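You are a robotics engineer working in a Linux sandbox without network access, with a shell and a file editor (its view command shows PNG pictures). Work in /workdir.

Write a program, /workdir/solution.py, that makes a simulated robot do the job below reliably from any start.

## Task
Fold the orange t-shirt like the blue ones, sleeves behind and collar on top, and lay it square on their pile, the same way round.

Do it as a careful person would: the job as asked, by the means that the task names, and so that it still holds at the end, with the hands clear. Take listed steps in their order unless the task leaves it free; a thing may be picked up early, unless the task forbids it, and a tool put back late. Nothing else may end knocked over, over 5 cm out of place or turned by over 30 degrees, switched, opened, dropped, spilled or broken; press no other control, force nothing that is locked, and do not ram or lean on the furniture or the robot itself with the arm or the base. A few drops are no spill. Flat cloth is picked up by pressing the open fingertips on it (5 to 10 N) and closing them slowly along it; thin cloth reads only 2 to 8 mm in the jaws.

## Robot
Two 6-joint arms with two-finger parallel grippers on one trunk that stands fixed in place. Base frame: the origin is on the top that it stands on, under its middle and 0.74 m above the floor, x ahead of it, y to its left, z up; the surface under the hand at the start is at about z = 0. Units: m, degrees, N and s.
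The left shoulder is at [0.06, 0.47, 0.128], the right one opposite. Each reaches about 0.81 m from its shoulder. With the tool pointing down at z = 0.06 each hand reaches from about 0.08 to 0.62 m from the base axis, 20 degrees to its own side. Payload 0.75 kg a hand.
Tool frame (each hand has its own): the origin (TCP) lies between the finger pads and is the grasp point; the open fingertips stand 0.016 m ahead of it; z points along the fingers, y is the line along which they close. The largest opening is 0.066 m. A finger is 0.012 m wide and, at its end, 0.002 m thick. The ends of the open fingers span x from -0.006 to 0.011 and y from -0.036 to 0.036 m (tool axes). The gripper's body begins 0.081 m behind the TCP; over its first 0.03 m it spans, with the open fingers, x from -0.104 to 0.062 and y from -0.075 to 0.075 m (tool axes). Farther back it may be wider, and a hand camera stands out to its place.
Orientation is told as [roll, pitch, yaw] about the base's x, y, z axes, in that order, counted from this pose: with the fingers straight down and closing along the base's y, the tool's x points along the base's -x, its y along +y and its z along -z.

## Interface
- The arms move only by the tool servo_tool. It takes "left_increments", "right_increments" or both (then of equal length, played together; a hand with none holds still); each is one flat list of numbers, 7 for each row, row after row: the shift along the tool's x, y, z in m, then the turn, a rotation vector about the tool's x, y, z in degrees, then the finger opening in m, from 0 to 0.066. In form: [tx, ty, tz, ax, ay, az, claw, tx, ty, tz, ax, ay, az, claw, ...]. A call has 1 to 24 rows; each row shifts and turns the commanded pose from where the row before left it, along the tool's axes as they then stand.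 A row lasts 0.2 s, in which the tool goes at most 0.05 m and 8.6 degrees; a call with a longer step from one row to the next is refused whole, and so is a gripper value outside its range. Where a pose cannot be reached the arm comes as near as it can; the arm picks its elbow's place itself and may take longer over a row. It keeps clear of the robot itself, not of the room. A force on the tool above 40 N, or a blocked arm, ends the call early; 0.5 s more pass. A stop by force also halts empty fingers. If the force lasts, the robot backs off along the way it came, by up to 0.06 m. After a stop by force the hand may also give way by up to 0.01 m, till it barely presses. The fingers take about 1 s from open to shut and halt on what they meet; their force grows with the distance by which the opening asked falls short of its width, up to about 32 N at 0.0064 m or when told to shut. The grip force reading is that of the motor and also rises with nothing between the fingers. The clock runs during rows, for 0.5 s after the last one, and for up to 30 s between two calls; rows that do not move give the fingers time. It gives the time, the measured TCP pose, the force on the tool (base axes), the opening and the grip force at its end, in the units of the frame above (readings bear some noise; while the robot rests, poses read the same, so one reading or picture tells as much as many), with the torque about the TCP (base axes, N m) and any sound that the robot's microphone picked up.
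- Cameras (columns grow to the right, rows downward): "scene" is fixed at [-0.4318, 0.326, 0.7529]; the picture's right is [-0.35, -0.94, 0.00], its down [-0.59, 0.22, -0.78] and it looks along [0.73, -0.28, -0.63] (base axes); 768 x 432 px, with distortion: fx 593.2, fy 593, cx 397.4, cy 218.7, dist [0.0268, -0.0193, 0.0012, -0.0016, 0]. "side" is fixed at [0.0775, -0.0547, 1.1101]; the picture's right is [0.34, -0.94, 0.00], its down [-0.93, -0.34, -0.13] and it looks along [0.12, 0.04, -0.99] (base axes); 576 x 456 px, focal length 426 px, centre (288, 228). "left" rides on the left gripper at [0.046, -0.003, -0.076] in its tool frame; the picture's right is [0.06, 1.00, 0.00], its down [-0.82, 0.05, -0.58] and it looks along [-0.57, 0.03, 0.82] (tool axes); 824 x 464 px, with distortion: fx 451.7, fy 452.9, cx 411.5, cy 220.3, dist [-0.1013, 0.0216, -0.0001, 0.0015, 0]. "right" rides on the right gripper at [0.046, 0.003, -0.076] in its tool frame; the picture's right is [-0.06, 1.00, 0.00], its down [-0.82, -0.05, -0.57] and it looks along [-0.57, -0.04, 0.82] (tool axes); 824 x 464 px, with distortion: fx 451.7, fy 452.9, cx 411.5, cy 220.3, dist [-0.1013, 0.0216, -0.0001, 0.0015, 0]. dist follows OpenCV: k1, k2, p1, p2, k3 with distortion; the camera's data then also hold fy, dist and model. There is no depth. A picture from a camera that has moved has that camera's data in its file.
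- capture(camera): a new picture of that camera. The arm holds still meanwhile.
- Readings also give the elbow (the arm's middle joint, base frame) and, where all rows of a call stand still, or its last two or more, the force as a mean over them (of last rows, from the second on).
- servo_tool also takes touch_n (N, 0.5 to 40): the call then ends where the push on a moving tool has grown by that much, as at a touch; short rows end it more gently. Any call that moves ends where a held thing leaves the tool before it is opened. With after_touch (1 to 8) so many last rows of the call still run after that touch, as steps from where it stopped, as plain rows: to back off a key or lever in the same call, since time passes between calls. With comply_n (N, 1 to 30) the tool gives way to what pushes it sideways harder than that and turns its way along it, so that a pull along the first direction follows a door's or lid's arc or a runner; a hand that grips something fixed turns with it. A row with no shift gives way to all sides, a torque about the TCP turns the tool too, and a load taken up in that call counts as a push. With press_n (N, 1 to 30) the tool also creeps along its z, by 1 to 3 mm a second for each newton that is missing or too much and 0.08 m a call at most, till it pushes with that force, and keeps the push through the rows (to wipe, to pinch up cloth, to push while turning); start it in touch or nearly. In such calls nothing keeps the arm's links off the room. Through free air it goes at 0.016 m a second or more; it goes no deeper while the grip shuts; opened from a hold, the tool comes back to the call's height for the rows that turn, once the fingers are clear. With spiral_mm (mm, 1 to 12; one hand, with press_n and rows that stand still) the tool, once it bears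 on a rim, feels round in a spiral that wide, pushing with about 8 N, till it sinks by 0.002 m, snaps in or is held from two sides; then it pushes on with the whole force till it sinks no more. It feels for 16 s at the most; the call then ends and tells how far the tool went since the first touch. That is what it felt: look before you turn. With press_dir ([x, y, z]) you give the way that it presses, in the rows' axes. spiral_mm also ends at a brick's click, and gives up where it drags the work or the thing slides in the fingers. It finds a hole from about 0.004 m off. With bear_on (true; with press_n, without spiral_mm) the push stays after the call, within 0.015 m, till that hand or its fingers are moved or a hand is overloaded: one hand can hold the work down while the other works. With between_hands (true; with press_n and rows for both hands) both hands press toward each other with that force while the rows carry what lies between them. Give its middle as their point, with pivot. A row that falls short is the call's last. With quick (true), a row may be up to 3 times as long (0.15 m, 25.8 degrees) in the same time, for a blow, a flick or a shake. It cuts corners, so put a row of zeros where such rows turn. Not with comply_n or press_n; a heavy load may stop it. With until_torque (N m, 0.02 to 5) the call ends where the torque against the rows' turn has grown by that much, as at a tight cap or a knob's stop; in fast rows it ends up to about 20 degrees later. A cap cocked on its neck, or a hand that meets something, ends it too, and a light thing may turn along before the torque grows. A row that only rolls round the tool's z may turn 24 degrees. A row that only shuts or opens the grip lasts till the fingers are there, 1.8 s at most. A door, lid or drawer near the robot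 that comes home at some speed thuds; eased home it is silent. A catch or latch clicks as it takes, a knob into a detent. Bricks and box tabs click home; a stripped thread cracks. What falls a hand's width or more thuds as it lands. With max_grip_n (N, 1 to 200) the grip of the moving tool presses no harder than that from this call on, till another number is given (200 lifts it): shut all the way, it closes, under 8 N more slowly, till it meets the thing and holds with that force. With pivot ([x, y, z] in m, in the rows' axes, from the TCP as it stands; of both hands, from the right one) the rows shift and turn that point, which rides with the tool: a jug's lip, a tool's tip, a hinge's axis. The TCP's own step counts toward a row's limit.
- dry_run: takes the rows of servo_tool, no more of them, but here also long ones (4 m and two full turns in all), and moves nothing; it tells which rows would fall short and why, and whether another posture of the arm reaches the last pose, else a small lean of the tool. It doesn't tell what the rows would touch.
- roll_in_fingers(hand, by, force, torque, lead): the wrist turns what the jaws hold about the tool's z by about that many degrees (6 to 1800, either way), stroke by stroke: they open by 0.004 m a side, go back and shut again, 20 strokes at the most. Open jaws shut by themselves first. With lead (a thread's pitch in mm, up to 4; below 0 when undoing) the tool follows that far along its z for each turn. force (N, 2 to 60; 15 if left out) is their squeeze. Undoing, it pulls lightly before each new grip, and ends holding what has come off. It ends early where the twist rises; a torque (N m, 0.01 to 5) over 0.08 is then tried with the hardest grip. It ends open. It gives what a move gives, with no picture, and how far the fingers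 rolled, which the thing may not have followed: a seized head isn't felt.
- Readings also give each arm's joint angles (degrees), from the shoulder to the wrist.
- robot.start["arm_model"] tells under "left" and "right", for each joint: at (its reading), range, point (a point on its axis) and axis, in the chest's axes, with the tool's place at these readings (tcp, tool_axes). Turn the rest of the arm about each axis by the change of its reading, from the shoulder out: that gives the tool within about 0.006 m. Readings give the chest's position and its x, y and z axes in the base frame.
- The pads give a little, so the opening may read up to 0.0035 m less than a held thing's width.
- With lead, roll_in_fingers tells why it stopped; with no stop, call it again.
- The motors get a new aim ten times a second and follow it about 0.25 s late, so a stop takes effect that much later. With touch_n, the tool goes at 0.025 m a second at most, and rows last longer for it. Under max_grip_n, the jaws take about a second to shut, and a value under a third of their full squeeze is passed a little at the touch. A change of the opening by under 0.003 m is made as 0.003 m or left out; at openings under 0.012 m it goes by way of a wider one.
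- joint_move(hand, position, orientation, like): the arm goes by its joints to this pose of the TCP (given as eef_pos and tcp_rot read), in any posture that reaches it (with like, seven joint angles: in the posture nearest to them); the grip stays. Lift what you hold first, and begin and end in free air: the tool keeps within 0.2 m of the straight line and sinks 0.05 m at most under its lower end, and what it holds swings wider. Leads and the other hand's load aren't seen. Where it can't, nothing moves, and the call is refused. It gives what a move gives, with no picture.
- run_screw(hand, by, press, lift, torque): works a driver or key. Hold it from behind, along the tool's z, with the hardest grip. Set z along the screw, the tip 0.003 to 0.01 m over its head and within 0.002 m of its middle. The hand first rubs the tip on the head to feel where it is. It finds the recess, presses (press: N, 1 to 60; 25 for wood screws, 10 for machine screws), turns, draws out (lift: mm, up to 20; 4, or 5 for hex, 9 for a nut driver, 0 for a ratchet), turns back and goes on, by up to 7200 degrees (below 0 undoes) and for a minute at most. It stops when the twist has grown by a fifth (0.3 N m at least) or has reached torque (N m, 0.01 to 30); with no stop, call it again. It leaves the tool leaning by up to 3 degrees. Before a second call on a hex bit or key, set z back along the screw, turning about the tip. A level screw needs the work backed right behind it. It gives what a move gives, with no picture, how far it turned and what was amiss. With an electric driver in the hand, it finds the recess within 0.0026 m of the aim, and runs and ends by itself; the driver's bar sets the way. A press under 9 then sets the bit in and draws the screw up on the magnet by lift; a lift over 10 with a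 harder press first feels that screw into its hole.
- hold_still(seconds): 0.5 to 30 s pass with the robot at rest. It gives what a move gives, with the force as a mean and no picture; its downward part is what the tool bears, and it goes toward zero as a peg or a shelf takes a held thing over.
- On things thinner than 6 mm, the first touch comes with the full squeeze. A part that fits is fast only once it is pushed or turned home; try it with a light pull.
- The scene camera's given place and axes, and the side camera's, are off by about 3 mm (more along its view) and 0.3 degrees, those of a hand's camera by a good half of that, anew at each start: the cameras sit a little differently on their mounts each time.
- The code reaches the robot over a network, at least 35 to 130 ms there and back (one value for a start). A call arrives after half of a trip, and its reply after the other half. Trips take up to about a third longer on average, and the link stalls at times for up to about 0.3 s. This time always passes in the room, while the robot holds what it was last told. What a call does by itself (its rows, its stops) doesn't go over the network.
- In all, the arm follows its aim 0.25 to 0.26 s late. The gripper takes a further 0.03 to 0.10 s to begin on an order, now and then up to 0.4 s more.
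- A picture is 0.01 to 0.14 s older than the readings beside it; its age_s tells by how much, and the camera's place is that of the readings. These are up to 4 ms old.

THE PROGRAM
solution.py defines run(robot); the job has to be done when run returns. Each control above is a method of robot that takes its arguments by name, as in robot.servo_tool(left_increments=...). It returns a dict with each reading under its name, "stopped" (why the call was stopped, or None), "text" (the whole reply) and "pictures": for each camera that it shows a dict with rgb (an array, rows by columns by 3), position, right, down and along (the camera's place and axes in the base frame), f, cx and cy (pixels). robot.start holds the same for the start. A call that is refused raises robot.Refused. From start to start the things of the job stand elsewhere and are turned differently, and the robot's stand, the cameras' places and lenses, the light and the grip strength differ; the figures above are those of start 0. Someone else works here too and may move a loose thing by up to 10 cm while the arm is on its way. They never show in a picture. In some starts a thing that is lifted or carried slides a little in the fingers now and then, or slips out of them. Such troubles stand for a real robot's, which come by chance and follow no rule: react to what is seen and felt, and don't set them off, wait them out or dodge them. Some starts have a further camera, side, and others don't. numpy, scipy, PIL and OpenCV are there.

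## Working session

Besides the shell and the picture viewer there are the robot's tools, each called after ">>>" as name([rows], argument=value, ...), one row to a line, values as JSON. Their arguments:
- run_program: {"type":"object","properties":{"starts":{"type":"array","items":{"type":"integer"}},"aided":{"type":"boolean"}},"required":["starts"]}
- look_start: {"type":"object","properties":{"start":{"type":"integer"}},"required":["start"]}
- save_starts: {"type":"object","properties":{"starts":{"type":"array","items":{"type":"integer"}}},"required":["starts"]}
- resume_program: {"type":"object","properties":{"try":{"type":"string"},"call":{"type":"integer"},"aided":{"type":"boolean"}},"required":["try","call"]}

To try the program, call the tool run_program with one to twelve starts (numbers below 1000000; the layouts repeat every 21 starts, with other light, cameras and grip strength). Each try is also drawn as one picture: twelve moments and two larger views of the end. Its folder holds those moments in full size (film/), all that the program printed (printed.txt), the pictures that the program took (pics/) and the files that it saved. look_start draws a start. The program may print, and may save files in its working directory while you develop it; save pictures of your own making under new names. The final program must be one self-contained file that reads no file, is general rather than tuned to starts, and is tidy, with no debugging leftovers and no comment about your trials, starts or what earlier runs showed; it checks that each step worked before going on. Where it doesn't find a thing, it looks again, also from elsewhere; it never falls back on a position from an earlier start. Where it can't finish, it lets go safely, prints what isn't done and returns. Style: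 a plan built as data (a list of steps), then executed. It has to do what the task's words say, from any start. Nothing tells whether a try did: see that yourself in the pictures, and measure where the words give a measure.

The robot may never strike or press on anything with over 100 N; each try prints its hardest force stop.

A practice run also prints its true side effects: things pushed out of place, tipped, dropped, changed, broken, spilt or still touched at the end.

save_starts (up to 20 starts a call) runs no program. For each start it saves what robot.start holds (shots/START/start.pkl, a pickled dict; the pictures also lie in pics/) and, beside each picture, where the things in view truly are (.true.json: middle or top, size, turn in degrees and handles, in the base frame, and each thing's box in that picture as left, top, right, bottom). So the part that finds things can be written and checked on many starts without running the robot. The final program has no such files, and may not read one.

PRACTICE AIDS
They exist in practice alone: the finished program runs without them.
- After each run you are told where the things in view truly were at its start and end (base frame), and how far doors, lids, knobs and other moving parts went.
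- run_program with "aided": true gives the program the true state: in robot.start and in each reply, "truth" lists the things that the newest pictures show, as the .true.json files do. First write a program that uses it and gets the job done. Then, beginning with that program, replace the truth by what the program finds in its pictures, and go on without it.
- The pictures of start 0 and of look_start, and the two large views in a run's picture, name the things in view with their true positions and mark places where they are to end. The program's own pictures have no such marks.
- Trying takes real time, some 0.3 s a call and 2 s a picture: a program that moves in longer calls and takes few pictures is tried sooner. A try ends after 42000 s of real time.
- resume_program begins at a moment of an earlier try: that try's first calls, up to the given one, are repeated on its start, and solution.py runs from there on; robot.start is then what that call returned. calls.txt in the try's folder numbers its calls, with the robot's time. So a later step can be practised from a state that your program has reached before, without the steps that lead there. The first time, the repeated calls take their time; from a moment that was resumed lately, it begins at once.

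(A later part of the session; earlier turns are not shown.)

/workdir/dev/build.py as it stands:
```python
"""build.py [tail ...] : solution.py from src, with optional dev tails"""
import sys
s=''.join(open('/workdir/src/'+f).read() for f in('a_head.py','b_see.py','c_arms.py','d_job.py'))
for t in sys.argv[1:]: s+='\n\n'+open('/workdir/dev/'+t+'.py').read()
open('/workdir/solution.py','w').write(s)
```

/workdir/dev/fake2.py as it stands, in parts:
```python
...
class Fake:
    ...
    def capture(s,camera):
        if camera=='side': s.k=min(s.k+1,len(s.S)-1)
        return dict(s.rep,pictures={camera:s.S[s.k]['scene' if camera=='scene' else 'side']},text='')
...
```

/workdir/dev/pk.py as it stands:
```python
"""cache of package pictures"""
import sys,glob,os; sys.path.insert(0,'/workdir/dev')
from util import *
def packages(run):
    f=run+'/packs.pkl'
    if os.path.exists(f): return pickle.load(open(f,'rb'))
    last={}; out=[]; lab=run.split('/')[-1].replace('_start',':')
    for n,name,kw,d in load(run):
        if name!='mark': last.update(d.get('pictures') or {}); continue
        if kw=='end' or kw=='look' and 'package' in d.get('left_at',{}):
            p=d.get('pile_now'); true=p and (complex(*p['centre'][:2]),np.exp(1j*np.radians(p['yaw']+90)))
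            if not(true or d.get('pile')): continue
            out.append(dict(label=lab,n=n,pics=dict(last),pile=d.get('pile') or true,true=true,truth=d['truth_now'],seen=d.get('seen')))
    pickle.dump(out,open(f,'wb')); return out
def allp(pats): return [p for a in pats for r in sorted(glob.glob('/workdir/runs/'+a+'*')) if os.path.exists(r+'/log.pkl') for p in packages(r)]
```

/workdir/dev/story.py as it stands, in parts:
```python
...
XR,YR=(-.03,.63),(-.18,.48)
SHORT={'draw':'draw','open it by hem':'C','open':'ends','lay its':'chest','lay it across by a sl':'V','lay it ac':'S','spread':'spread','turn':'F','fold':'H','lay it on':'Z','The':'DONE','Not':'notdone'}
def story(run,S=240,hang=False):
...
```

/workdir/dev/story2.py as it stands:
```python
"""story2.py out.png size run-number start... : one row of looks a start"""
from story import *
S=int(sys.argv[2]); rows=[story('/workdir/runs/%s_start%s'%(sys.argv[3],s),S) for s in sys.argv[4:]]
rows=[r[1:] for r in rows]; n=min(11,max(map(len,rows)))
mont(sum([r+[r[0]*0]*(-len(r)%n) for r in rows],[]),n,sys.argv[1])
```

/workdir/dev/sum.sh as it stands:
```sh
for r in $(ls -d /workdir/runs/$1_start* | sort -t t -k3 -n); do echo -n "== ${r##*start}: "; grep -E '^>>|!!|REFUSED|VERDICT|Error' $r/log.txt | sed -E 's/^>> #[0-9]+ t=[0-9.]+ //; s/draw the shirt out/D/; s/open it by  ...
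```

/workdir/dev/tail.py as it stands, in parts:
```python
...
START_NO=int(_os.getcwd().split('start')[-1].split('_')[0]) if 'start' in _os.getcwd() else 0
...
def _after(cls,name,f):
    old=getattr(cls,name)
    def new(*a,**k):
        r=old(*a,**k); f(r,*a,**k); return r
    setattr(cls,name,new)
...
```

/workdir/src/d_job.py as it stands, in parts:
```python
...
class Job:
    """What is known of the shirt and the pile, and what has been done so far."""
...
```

View /workdir/view/a.png

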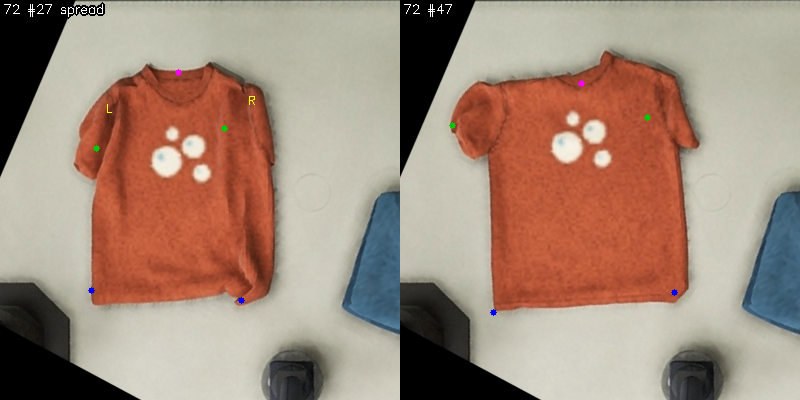

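```bash
cd /workdir; cat > dev/noside.py <<'E'
NOSIDE=(105,111,116)
if START_NO in NOSIDE:
    _after(Job,'__init__',lambda r,job,robot:setattr(job,'cameras',['scene']))
    _l=Job.look_at_shirt
    def _ls(job,*a): _R.capture(camera='side'); _l(job,*a)
    Job.look_at_shirt=_ls
E
sed -i 's/s\/lay it on the pile\.\*\/Z\/;/& s\/take it back off the pile\/U\/;/; s/VERDICT/FAULTS/' dev/sum.sh; sed -i "s/'lay it on':'Z',/&'take':'U',/" dev/story.py
cp -r src src_061; python3 dev/build.py tail short noside; python3 dev/fake2.py | grep -E 'Error|Trace|Not done'
```

```text
>> #318 t=345.9 Not done: the shirt is not folded and on the pile.
```

>>> run_program(starts=[110,124,108,123,116,125,105,117,106,111,112,121], aided=true)

```text
start 110: the program ran to its end; ended at 196 s after 148 calls; force stops 0; side effects: none; picture: runs/061_start110/film.png
truly, at the start (base frame, m): orange t-shirt middle [0.237, 0.173, 0.028], its own corners (two of the hem, then the upper outer ends) [[0.193, 0.146, 0.002], [0.218, 0.202, 0.002], [0.182, 0.226, 0.01], [0.246, 0.104, 0.001]], the middle of its top edge [0.298, 0.187, 0.016], 20% lying open; folded blue t-shirt middle [0.24, -0.265, 0.031], turned -90.0 degrees; folded blue t-shirt middle [0.239, -0.263, 0.01], turned -92.0 degrees; shallow washing basket middle [0.48, 0.65, 0.03], turned -90.0 degrees
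truly, at the end (base frame, m): orange t-shirt middle [0.224, -0.262, 0.056], its own corners (two of the hem, then the upper outer ends) [[0.294, -0.233, 0.048], [0.282, -0.245, 0.047], [0.279, -0.201, 0.043], [0.228, -0.283, 0.054]], the middle of its top edge [0.324, -0.257, 0.043], 28% lying open; shallow washing basket middle [0.48, 0.65, 0.03], turned -90.0 degrees; folded blue t-shirt middle [0.24, -0.265, 0.031], turned -90.0 degrees; folded blue t-shirt middle [0.239, -0.263, 0.01], turned -92.0 degrees

start 124: the program ran to its end; ended at 450 s after 325 calls; force stops 0; side effects: none; picture: runs/061_start124/film.png
truly, at the start (base frame, m): orange t-shirt middle [0.213, 0.08, 0.028], its own corners (two of the hem, then the upper outer ends) [[0.17, 0.053, 0.002], [0.194, 0.11, 0.002], [0.157, 0.133, 0.01], [0.224, 0.012, 0.001]], the middle of its top edge [0.274, 0.096, 0.016], 20% lying open; shallow washing basket middle [0.48, 0.55, 0.03], turned -90.0 degrees; folded blue t-shirt middle [0.266, -0.271, 0.031], turned -73.0 degrees; folded blue t-shirt middle [0.264, -0.264, 0.01], turned -76.0 degrees
truly, at the end (base frame, m): orange t-shirt middle [0.302, 0.148, 0.009], its own corners (two of the hem, then the upper outer ends) [[0.273, 0.203, 0.001], [0.431, 0.091, 0.004], [0.471, 0.056, 0.001], [0.251, 0.291, 0.036]], the middle of its top edge [0.385, 0.247, 0.002], 50% lying open; shallow washing basket middle [0.48, 0.55, 0.03], turned -90.0 degrees; folded blue t-shirt middle [0.266, -0.271, 0.031], turned -73.0 degrees; folded blue t-shirt middle [0.264, -0.264, 0.01], turned -76.0 degrees

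start 108: the program ran to its end; ended at 452 s after 331 calls; force stops 0; side effects: none; picture: runs/061_start108/film.png
truly, at the start (base frame, m): orange t-shirt middle [0.219, 0.025, 0.028], its own corners (two of the hem, then the upper outer ends) [[0.181, -0.01, 0.002], [0.194, 0.05, 0.002], [0.154, 0.066, 0.01], [0.242, -0.04, 0.001]], the middle of its top edge [0.275, 0.052, 0.016], 20% lying open; folded blue t-shirt middle [0.233, -0.251, 0.031], turned -104.0 degrees; folded blue t-shirt middle [0.231, -0.249, 0.01], turned -107.0 degrees
truly, at the end (base frame, m): orange t-shirt middle [0.223, -0.24, 0.054], its own corners (two of the hem, then the upper outer ends) [[0.286, -0.237, 0.043], [0.257, -0.265, 0.046], [0.271, -0.247, 0.047], [0.23, -0.23, 0.058]], the middle of its top edge [0.35, -0.258, 0.042], 33% lying open; shallow washing basket middle [0.48, 0.55, 0.03], turned -90.0 degrees; folded blue t-shirt middle [0.23, -0.256, 0.031], turned -108.0 degrees; folded blue t-shirt middle [0.228, -0.251, 0.01], turned -110.0 degrees

start 123: the program ran to its end; ended at 436 s after 298 calls; force stops 0; side effects: none; picture: runs/061_start123/film.png
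truly, at the start (base frame, m): orange t-shirt middle [0.245, 0.071, 0.028], its own corners (two of the hem, then the upper outer ends) [[0.212, 0.032, 0.002], [0.218, 0.093, 0.002], [0.176, 0.104, 0.01], [0.276, 0.01, 0.001]], the middle of its top edge [0.298, 0.105, 0.016], 20% lying open; folded blue t-shirt middle [0.22, -0.255, 0.031], turned -105.0 degrees; folded blue t-shirt middle [0.219, -0.252, 0.01], turned -108.0 degrees; shallow washing basket middle [0.48, 0.55, 0.03], turned -90.0 degrees
truly, at the end (base frame, m): orange t-shirt middle [0.194, -0.247, 0.054], its own corners (two of the hem, then the upper outer ends) [[0.258, -0.25, 0.053], [0.222, -0.234, 0.048], [0.245, -0.228, 0.043], [0.292, -0.163, 0.034]], the middle of its top edge [0.293, -0.284, 0.053], 30% lying open; shallow washing basket middle [0.484, 0.565, 0.03], turned -89.0 degrees; folded blue t-shirt middle [0.22, -0.255, 0.031], turned -105.0 degrees; folded blue t-shirt middle [0.219, -0.252, 0.01], turned -108.0 degrees

start 116: the program ran to its end; ended at 533 s after 368 calls; force stops 0; side effects: none; picture: runs/061_start116/film.png
truly, at the start (base frame, m): orange t-shirt middle [0.162, 0.073, 0.028], its own corners (two of the hem, then the upper outer ends) [[0.139, 0.027, 0.002], [0.13, 0.087, 0.002], [0.087, 0.087, 0.01], [0.207, 0.02, 0.001]], the middle of its top edge [0.205, 0.118, 0.015], 20% lying open; folded blue t-shirt middle [0.254, -0.226, 0.031], turned -115.0 degrees; folded blue t-shirt middle [0.252, -0.218, 0.01], turned -118.0 degrees; shallow washing basket middle [0.48, 0.55, 0.03], turned -90.0 degrees
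truly, at the end (base frame, m): orange t-shirt middle [0.253, -0.243, 0.054], its own corners (two of the hem, then the upper outer ends) [[0.354, -0.242, 0.051], [0.3, -0.302, 0.047], [0.318, -0.254, 0.045], [0.305, -0.205, 0.043]], the middle of its top edge [0.36, -0.29, 0.034], 29% lying open; shallow washing basket middle [0.48, 0.55, 0.03], turned -90.0 degrees; folded blue t-shirt middle [0.254, -0.226, 0.031], turned -115.0 degrees; folded blue t-shirt middle [0.252, -0.218, 0.01], turned -118.0 degrees

start 125: the program ran to its end; ended at 427 s after 288 calls; force stops 0; side effects: none; picture: runs/061_start125/film.png
truly, at the start (base frame, m): orange t-shirt middle [0.228, 0.053, 0.028], its own corners (two of the hem, then the upper outer ends) [[0.183, 0.027, 0.002], [0.21, 0.083, 0.002], [0.174, 0.107, 0.01], [0.236, -0.016, 0.001]], the middle of its top edge [0.289, 0.066, 0.015], 20% lying open; folded blue t-shirt middle [0.222, -0.246, 0.031], turned -81.0 degrees; folded blue t-shirt middle [0.222, -0.237, 0.01], turned -84.0 degrees; shallow washing basket middle [0.48, 0.55, 0.03], turned -90.0 degrees
truly, at the end (base frame, m): orange t-shirt middle [0.187, -0.251, 0.05], its own corners (two of the hem, then the upper outer ends) [[0.118, -0.319, 0.065], [0.139, -0.235, 0.043], [0.24, -0.212, 0.047], [0.235, -0.118, 0.001]], the middle of its top edge [0.325, -0.226, 0.043], 36% lying open; shallow washing basket middle [0.48, 0.55, 0.03], turned -90.0 degrees; folded blue t-shirt middle [0.222, -0.246, 0.031], turned -81.0 degrees; folded blue t-shirt middle [0.222, -0.237, 0.01], turned -84.0 degrees

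start 105: the program ran to its end; ended at 593 s after 443 calls; force stops 0; side effects: none; picture: runs/061_start105/film.png
truly, at the start (base frame, m): orange t-shirt middle [0.158, 0.187, 0.028], its own corners (two of the hem, then the upper outer ends) [[0.125, 0.147, 0.002], [0.131, 0.208, 0.002], [0.089, 0.219, 0.01], [0.189, 0.125, 0.001]], the middle of its top edge [0.211, 0.22, 0.016], 20% lying open; folded blue t-shirt middle [0.259, -0.218, 0.031], turned -107.0 degrees; folded blue t-shirt middle [0.258, -0.214, 0.01], turned -109.0 degrees; shallow washing basket middle [0.48, 0.65, 0.03], turned -90.0 degrees
truly, at the end (base frame, m): orange t-shirt middle [0.36, 0.163, 0.013], its own corners (two of the hem, then the upper outer ends) [[0.312, 0.226, 0.002], [0.428, 0.364, 0.003], [0.155, 0.213, 0.005], [0.545, 0.032, 0.018]], the middle of its top edge [0.311, 0.008, 0.002], 52% lying open; shallow washing basket middle [0.48, 0.65, 0.03], turned -90.0 degrees; folded blue t-shirt middle [0.251, -0.216, 0.031], turned -114.0 degrees; folded blue t-shirt middle [0.25, -0.207, 0.01], turned -116.0 degrees

start 117: the program ran to its end; ended at 447 s after 341 calls; force stops 0; side effects: none; picture: runs/061_start117/film.png
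truly, at the start (base frame, m): orange t-shirt middle [0.187, 0.094, 0.028], its own corners (two of the hem, then the upper outer ends) [[0.145, 0.065, 0.002], [0.167, 0.123, 0.002], [0.129, 0.144, 0.01], [0.2, 0.027, 0.001]], the middle of its top edge [0.247, 0.113, 0.015], 20% lying open; folded blue t-shirt middle [0.071, -0.226, 0.031], turned -111.0 degrees
truly, at the end (base frame, m): orange t-shirt middle [0.34, 0.187, 0.005], its own corners (two of the hem, then the upper outer ends) [[0.122, 0.354, 0.011], [0.117, 0.063, 0.002], [0.424, -0.033, 0.001], [0.417, 0.226, 0.016]], the middle of its top edge [0.538, 0.193, 0.002], 88% lying open; shallow washing basket middle [0.43, 0.6, 0.03], turned -90.0 degrees

start 106: the program ran to its end; ended at 468 s after 335 calls; force stops 0; side effects: none; picture: runs/061_start106/film.png
truly, at the start (base frame, m): orange t-shirt middle [0.12, 0.149, 0.028], its own corners (two of the hem, then the upper outer ends) [[0.072, 0.13, 0.002], [0.106, 0.181, 0.002], [0.073, 0.21, 0.01], [0.118, 0.08, 0.001]], the middle of its top edge [0.182, 0.154, 0.016], 20% lying open; shallow washing basket middle [0.43, 0.6, 0.03], turned -90.0 degrees; folded blue t-shirt middle [0.073, -0.228, 0.031], turned -75.0 degrees
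truly, at the end (base frame, m): orange t-shirt middle [0.345, 0.148, 0.015], its own corners (two of the hem, then the upper outer ends) [[0.369, 0.044, 0.002], [0.506, -0.01, 0.002], [0.312, 0.108, 0.001], [0.316, 0.37, 0.009]], the middle of its top edge [0.162, 0.178, 0.003], 49% lying open; shallow washing basket middle [0.43, 0.6, 0.03], turned -90.0 degrees

start 111: the program ran to its end; ended at 535 s after 388 calls; force stops 0; side effects: none; picture: runs/061_start111/film.png
truly, at the start (base frame, m): orange t-shirt middle [0.232, 0.161, 0.028], its own corners (two of the hem, then the upper outer ends) [[0.19, 0.131, 0.002], [0.21, 0.189, 0.002], [0.171, 0.209, 0.01], [0.247, 0.094, 0.001]], the middle of its top edge [0.291, 0.182, 0.016], 20% lying open; shallow washing basket middle [0.48, 0.6, 0.03], turned -90.0 degrees; folded blue t-shirt middle [0.156, -0.177, 0.031], turned -97.0 degrees; folded blue t-shirt middle [0.154, -0.179, 0.01], turned -99.0 degrees
truly, at the end (base frame, m): orange t-shirt middle [0.336, 0.133, 0.011], its own corners (two of the hem, then the upper outer ends) [[0.371, 0.034, 0.002], [0.505, -0.073, 0.003], [0.336, 0.169, 0.005], [0.112, 0.225, 0.007]], the middle of its top edge [0.303, 0.29, 0.002], 62% lying open; shallow washing basket middle [0.48, 0.6, 0.03], turned -90.0 degrees

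start 112: the program ran to its end; ended at 392 s after 284 calls; force stops 0; side effects: none; picture: runs/061_start112/film.png
truly, at the start (base frame, m): orange t-shirt middle [0.158, 0.177, 0.028], its own corners (two of the hem, then the upper outer ends) [[0.121, 0.141, 0.002], [0.133, 0.201, 0.002], [0.092, 0.215, 0.01], [0.183, 0.112, 0.001]], the middle of its top edge [0.214, 0.205, 0.015], 20% lying open; shallow washing basket middle [0.48, 0.65, 0.03], turned -90.0 degrees; folded blue t-shirt middle [0.24, -0.138, 0.031], turned -64.0 degrees; folded blue t-shirt middle [0.237, -0.138, 0.01], turned -66.0 degrees
truly, at the end (base frame, m): orange t-shirt middle [0.218, -0.162, 0.056], its own corners (two of the hem, then the upper outer ends) [[0.23, -0.095, 0.06], [0.272, -0.155, 0.047], [0.228, -0.118, 0.044], [0.242, -0.072, 0.078]], the middle of its top edge [0.33, -0.108, 0.043], 31% lying open; shallow washing basket middle [0.48, 0.65, 0.03], turned -90.0 degrees

start 121: the program ran to its end; ended at 219 s after 149 calls; force stops 0; side effects: none; picture: runs/061_start121/film.png
truly, at the start (base frame, m): orange t-shirt middle [0.173, 0.164, 0.028], its own corners (two of the hem, then the upper outer ends) [[0.125, 0.145, 0.002], [0.159, 0.196, 0.002], [0.127, 0.225, 0.01], [0.171, 0.095, 0.001]], the middle of its top edge [0.235, 0.169, 0.015], 20% lying open; folded blue t-shirt middle [0.151, -0.214, 0.031], turned -59.0 degrees; folded blue t-shirt middle [0.147, -0.216, 0.01], turned -62.0 degrees
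truly, at the end (base frame, m): orange t-shirt middle [0.14, -0.221, 0.053], its own corners (two of the hem, then the upper outer ends) [[0.183, -0.147, 0.046], [0.202, -0.201, 0.048], [0.167, -0.173, 0.049], [0.164, -0.232, 0.051]], the middle of its top edge [0.242, -0.156, 0.043], 32% lying open; shallow washing basket middle [0.48, 0.65, 0.03], turned -90.0 degrees
```

```bash
cd /workdir; bash dev/sum.sh 061 | sed -E 's/ +FAULTS/ {/g; s/  the shirt [a-z ,'"'"']*([A-Z])/ \1/g'; cd dev; python3 t22.py 061 | cut -c1-110
```

```text
== 105: D E C S P H Z { (5+5j) pile's 0.66 size 1.38 out 1.03 square 0.84 middle 0.02 print -0.52 smooth 0.60 pile 0.00  U   the left hand holds no cloth { (4+7j) pile's 0.75 size 1.13 out 1.03 square 0.72 middle 0.17 print -1.01 smooth 0.56 pile 0.00  U   the left hand holds no cloth { (2+6j) pile's 0.66 size 1.04 out 1.03 square 0.60 middle 0.01 print -0.95 smooth 0.61 pile 0.00  D D E D E D E NOT t=593.1 real=4637
== 106: D D E D E D E S F C S   !! #224 servo_tool: stopped in row 7 (right hand): the held thing left the tool; the commanded pose is now t   stopped in row 7 (right hand): the held thing left the tool; the commanded pose is now the measured one E D E C D NOT t=467.7 real=4202
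== 108: D E C S P H Z { (8+7j) pile's 0.80 size 1.13 out 1.03 square 1.35 middle 0.52 print -0.35 smooth 0.73 pile 0.00  U   the left hand holds no cloth D D E S P H Z { (6+13j) pile's 0.57 size 2.13 out 1.62 square 0.61 middle 0.04 print 0.18 smooth 0.98 pile 0.00 NOT t=451.9 real=4420
== 110: D E C S P H Z { (-3+4j) pile's 0.39 size 0.38 out 0.32 square 0.57 middle 0.90 print -0.20 smooth 0.76 pile 0.00 DONE t=195.5 real=2016
== 111: D E S F C D E S F P H Z   the blue pile is not in sight Z   the blue pile is not in sight Z   the blue pile is not in sight C D NOT t=535.0 real=2986
== 112: D E S F P   the place to pinch is out of reach C D D D E S F P H Z { (3+3j) pile's 0.30 size 0.71 out 0.56 square 0.57 middle 0.50 print 0.97 smooth 1.28 pile 0.00 NOT t=391.9 real=3875
== 116: D E C S D E D D E D E S P H Z { (7-5j) pile's 0.39 size 0.46 out 0.79 square 0.58 middle 0.84 print 0.07 smooth 0.82 pile 0.00 DONE t=532.9 real=4117
== 117: D D E C S P H Z { (2+10j) pile's 0.43 size 1.46 out 1.38 square 0.74 middle 0.74 print 0.94 smooth 0.98 pile 0.00  U P C D E S F P NOT t=447.1 real=4248
== 121: D E C S P H Z { (2+7j) pile's 0.30 size 0.71 out 0.68 square 0.19 middle 0.14 print 0.42 smooth 0.78 pile 0.00 DONE t=219.1 real=2146
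== 123: D E S F D E D D E D E S P H Z { (-21+19j) pile's 1.11 size 0.88 out 1.85 square 1.20 middle 1.44 print 0.64 smooth 0.83 pile 0.00 NOT t=435.5 real=3968
== 124: D E S F P H Z { (-2+14j) pile's 0.61 size 1.79 out 1.74 square 0.24 middle 1.49 print -1.07 smooth 1.02 pile 0.00  U P H D E C S P H NOT t=450.1 real=4341
== 125: D E C S D E C D E S F (dry l robot) P H Z { (-10+42j) pile's 1.89 size 2.88 out 3.62 square 0.13 middle 1.94 print 2.07 smooth 1.02 pile 0.00 NOT t=426.7 real=4046
061:105  top 0.083 open 0.31 | size 236 212 mid   4   6 turn   6 fill 0.884 area 0.0451 print 0.0043 at -37   
061:105  top 0.084 open 0.31 | size 225 213 mid  -0   4 turn   2 fill 0.880 area 0.0429 print 0.0046 at -23  1
061:105  top 0.084 open 0.30 | size 222 214 mid  -3   4 turn   1 fill 0.874 area 0.0423 print 0.0046 at -21   
061:108  top 0.093 open 0.28 | size 222 212 mid  10   4 turn   7 fill 0.846 area 0.0405 print 0.0043 at -31  -
061:108  top 0.085 open 0.33 | size 240 226 mid   8  -1 turn   9 fill 0.848 area 0.0468 print 0.0040 at -23   
061:110  top 0.089 open 0.28 | size 236 188 mid   1   6 turn   0 fill 0.890 area 0.0404 print 0.0042 at -33 -1
061:112  top 0.099 open 0.31 | size 238 205 mid   3  -1 turn   3 fill 0.868 area 0.0433 print 0.0037 at -29  -
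061:116  top 0.087 open 0.29 | size 237 196 mid  14  -2 turn  -0 fill 0.855 area 0.0404 print 0.0040 at -37 -1
061:117  top 0.087 open 0.31 | size 227 226 mid   4   1 turn   7 fill 0.850 area 0.0443 print 0.0036 at -35  -
061:121  top 0.083 open 0.32 | size 280 206 mid -14  -1 turn  -0 fill 0.796 area 0.0468 print 0.0039 at -15   
061:123  top 0.096 open 0.30 | size 250 219 mid -25   8 turn   7 fill 0.793 area 0.0441 print 0.0038 at -15 -1
061:124  top 0.085 open 0.29 | size 240 230 mid  -0   8 turn   4 fill 0.811 area 0.0454 print 0.0045 at -30 -3
061:125  top 0.083 open 0.36 | size 278 253 mid -23  27 turn   3 fill 0.745 area 0.0532 print 0.0032 at   0 -4
```

View /workdir/view/b.png

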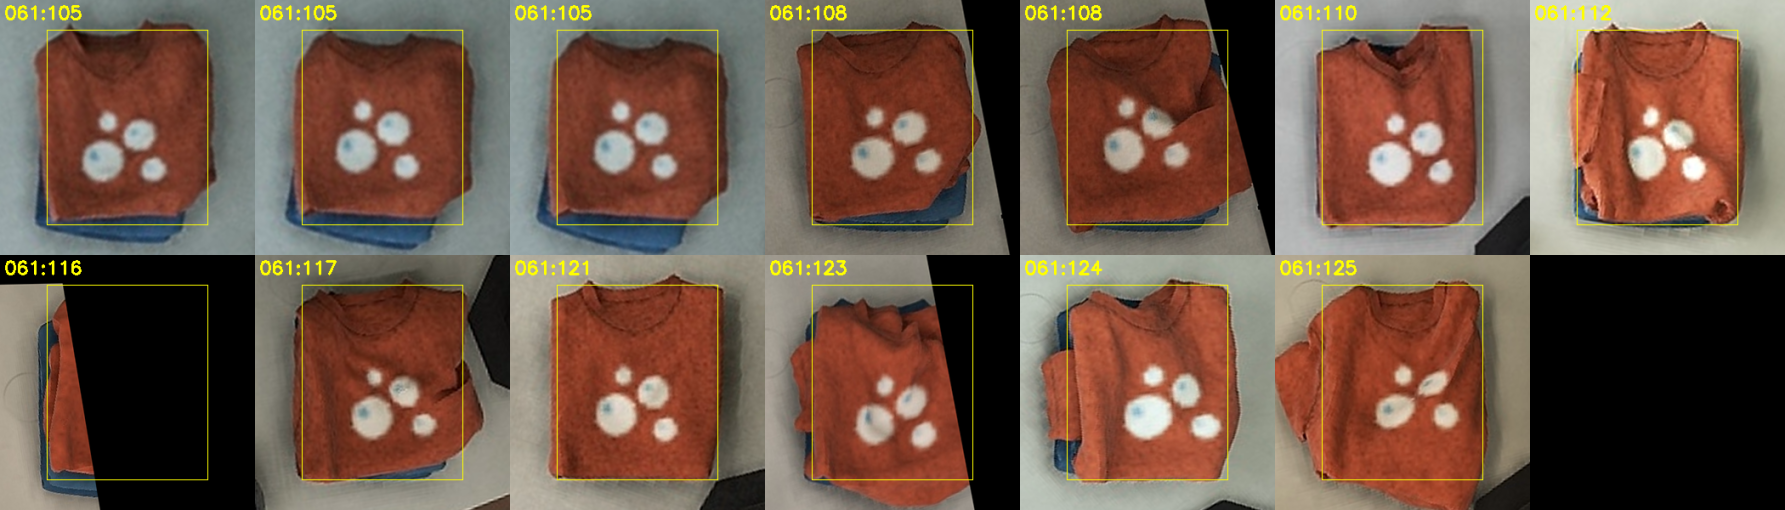

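```bash
cd /workdir/dev && sed -i 's/n=min(11,max(map(len,rows)))/n=min(int(__import__("os").environ.get("N",8)),max(map(len,rows)))/' story2.py && python3 story2.py ../view/a.png 230 061 106 111 112
```

```text
(no output)
```

View /workdir/view/a.png

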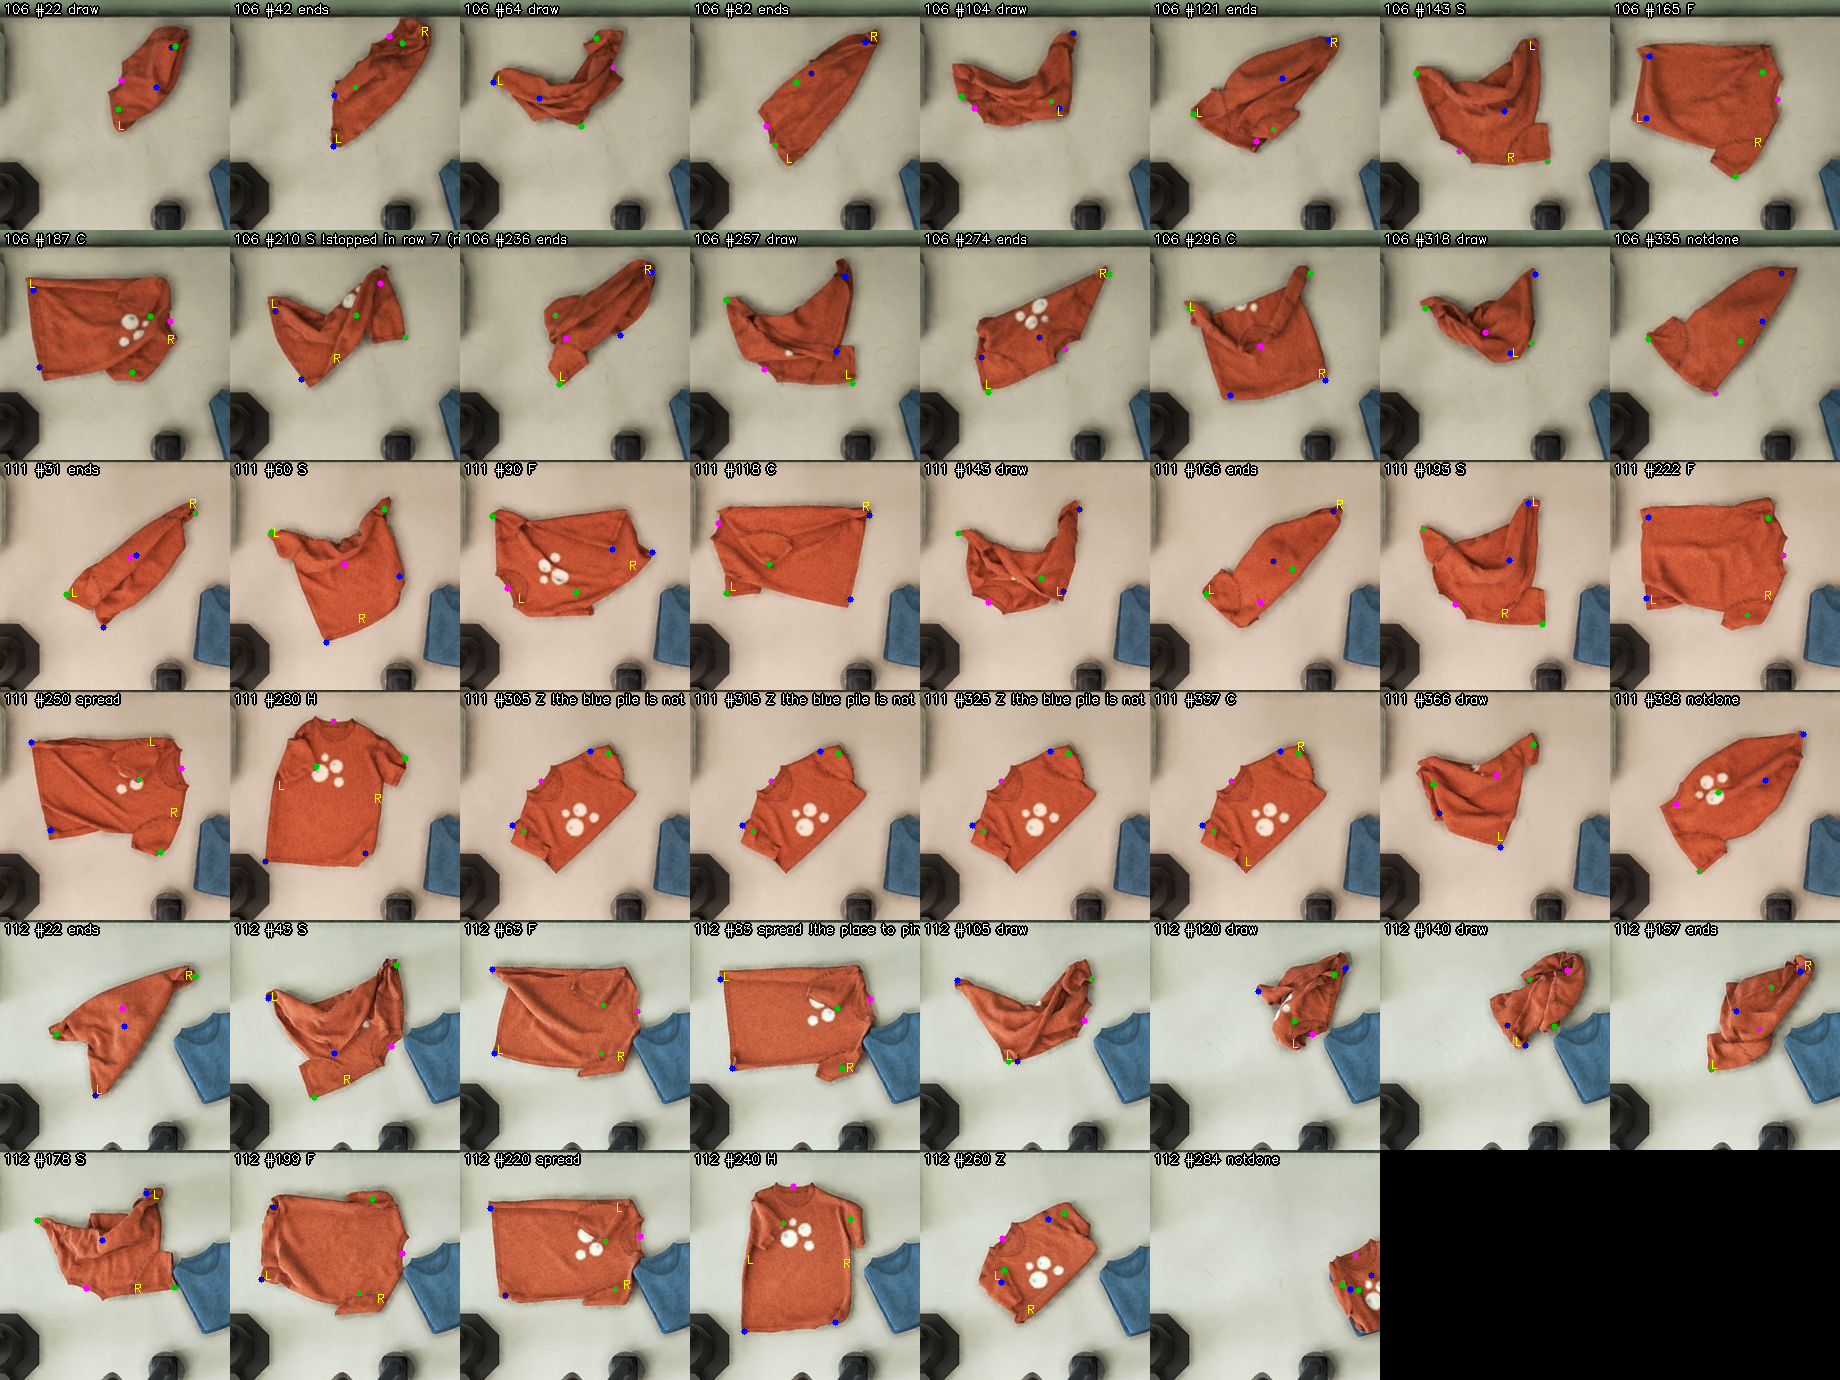

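```bash
cd /workdir/dev && python3 story2.py ../view/a.png 230 061 123 124 125; python3 story2.py ../view/c.png 230 061 108 117 110 121
```

```text
(no output)
```

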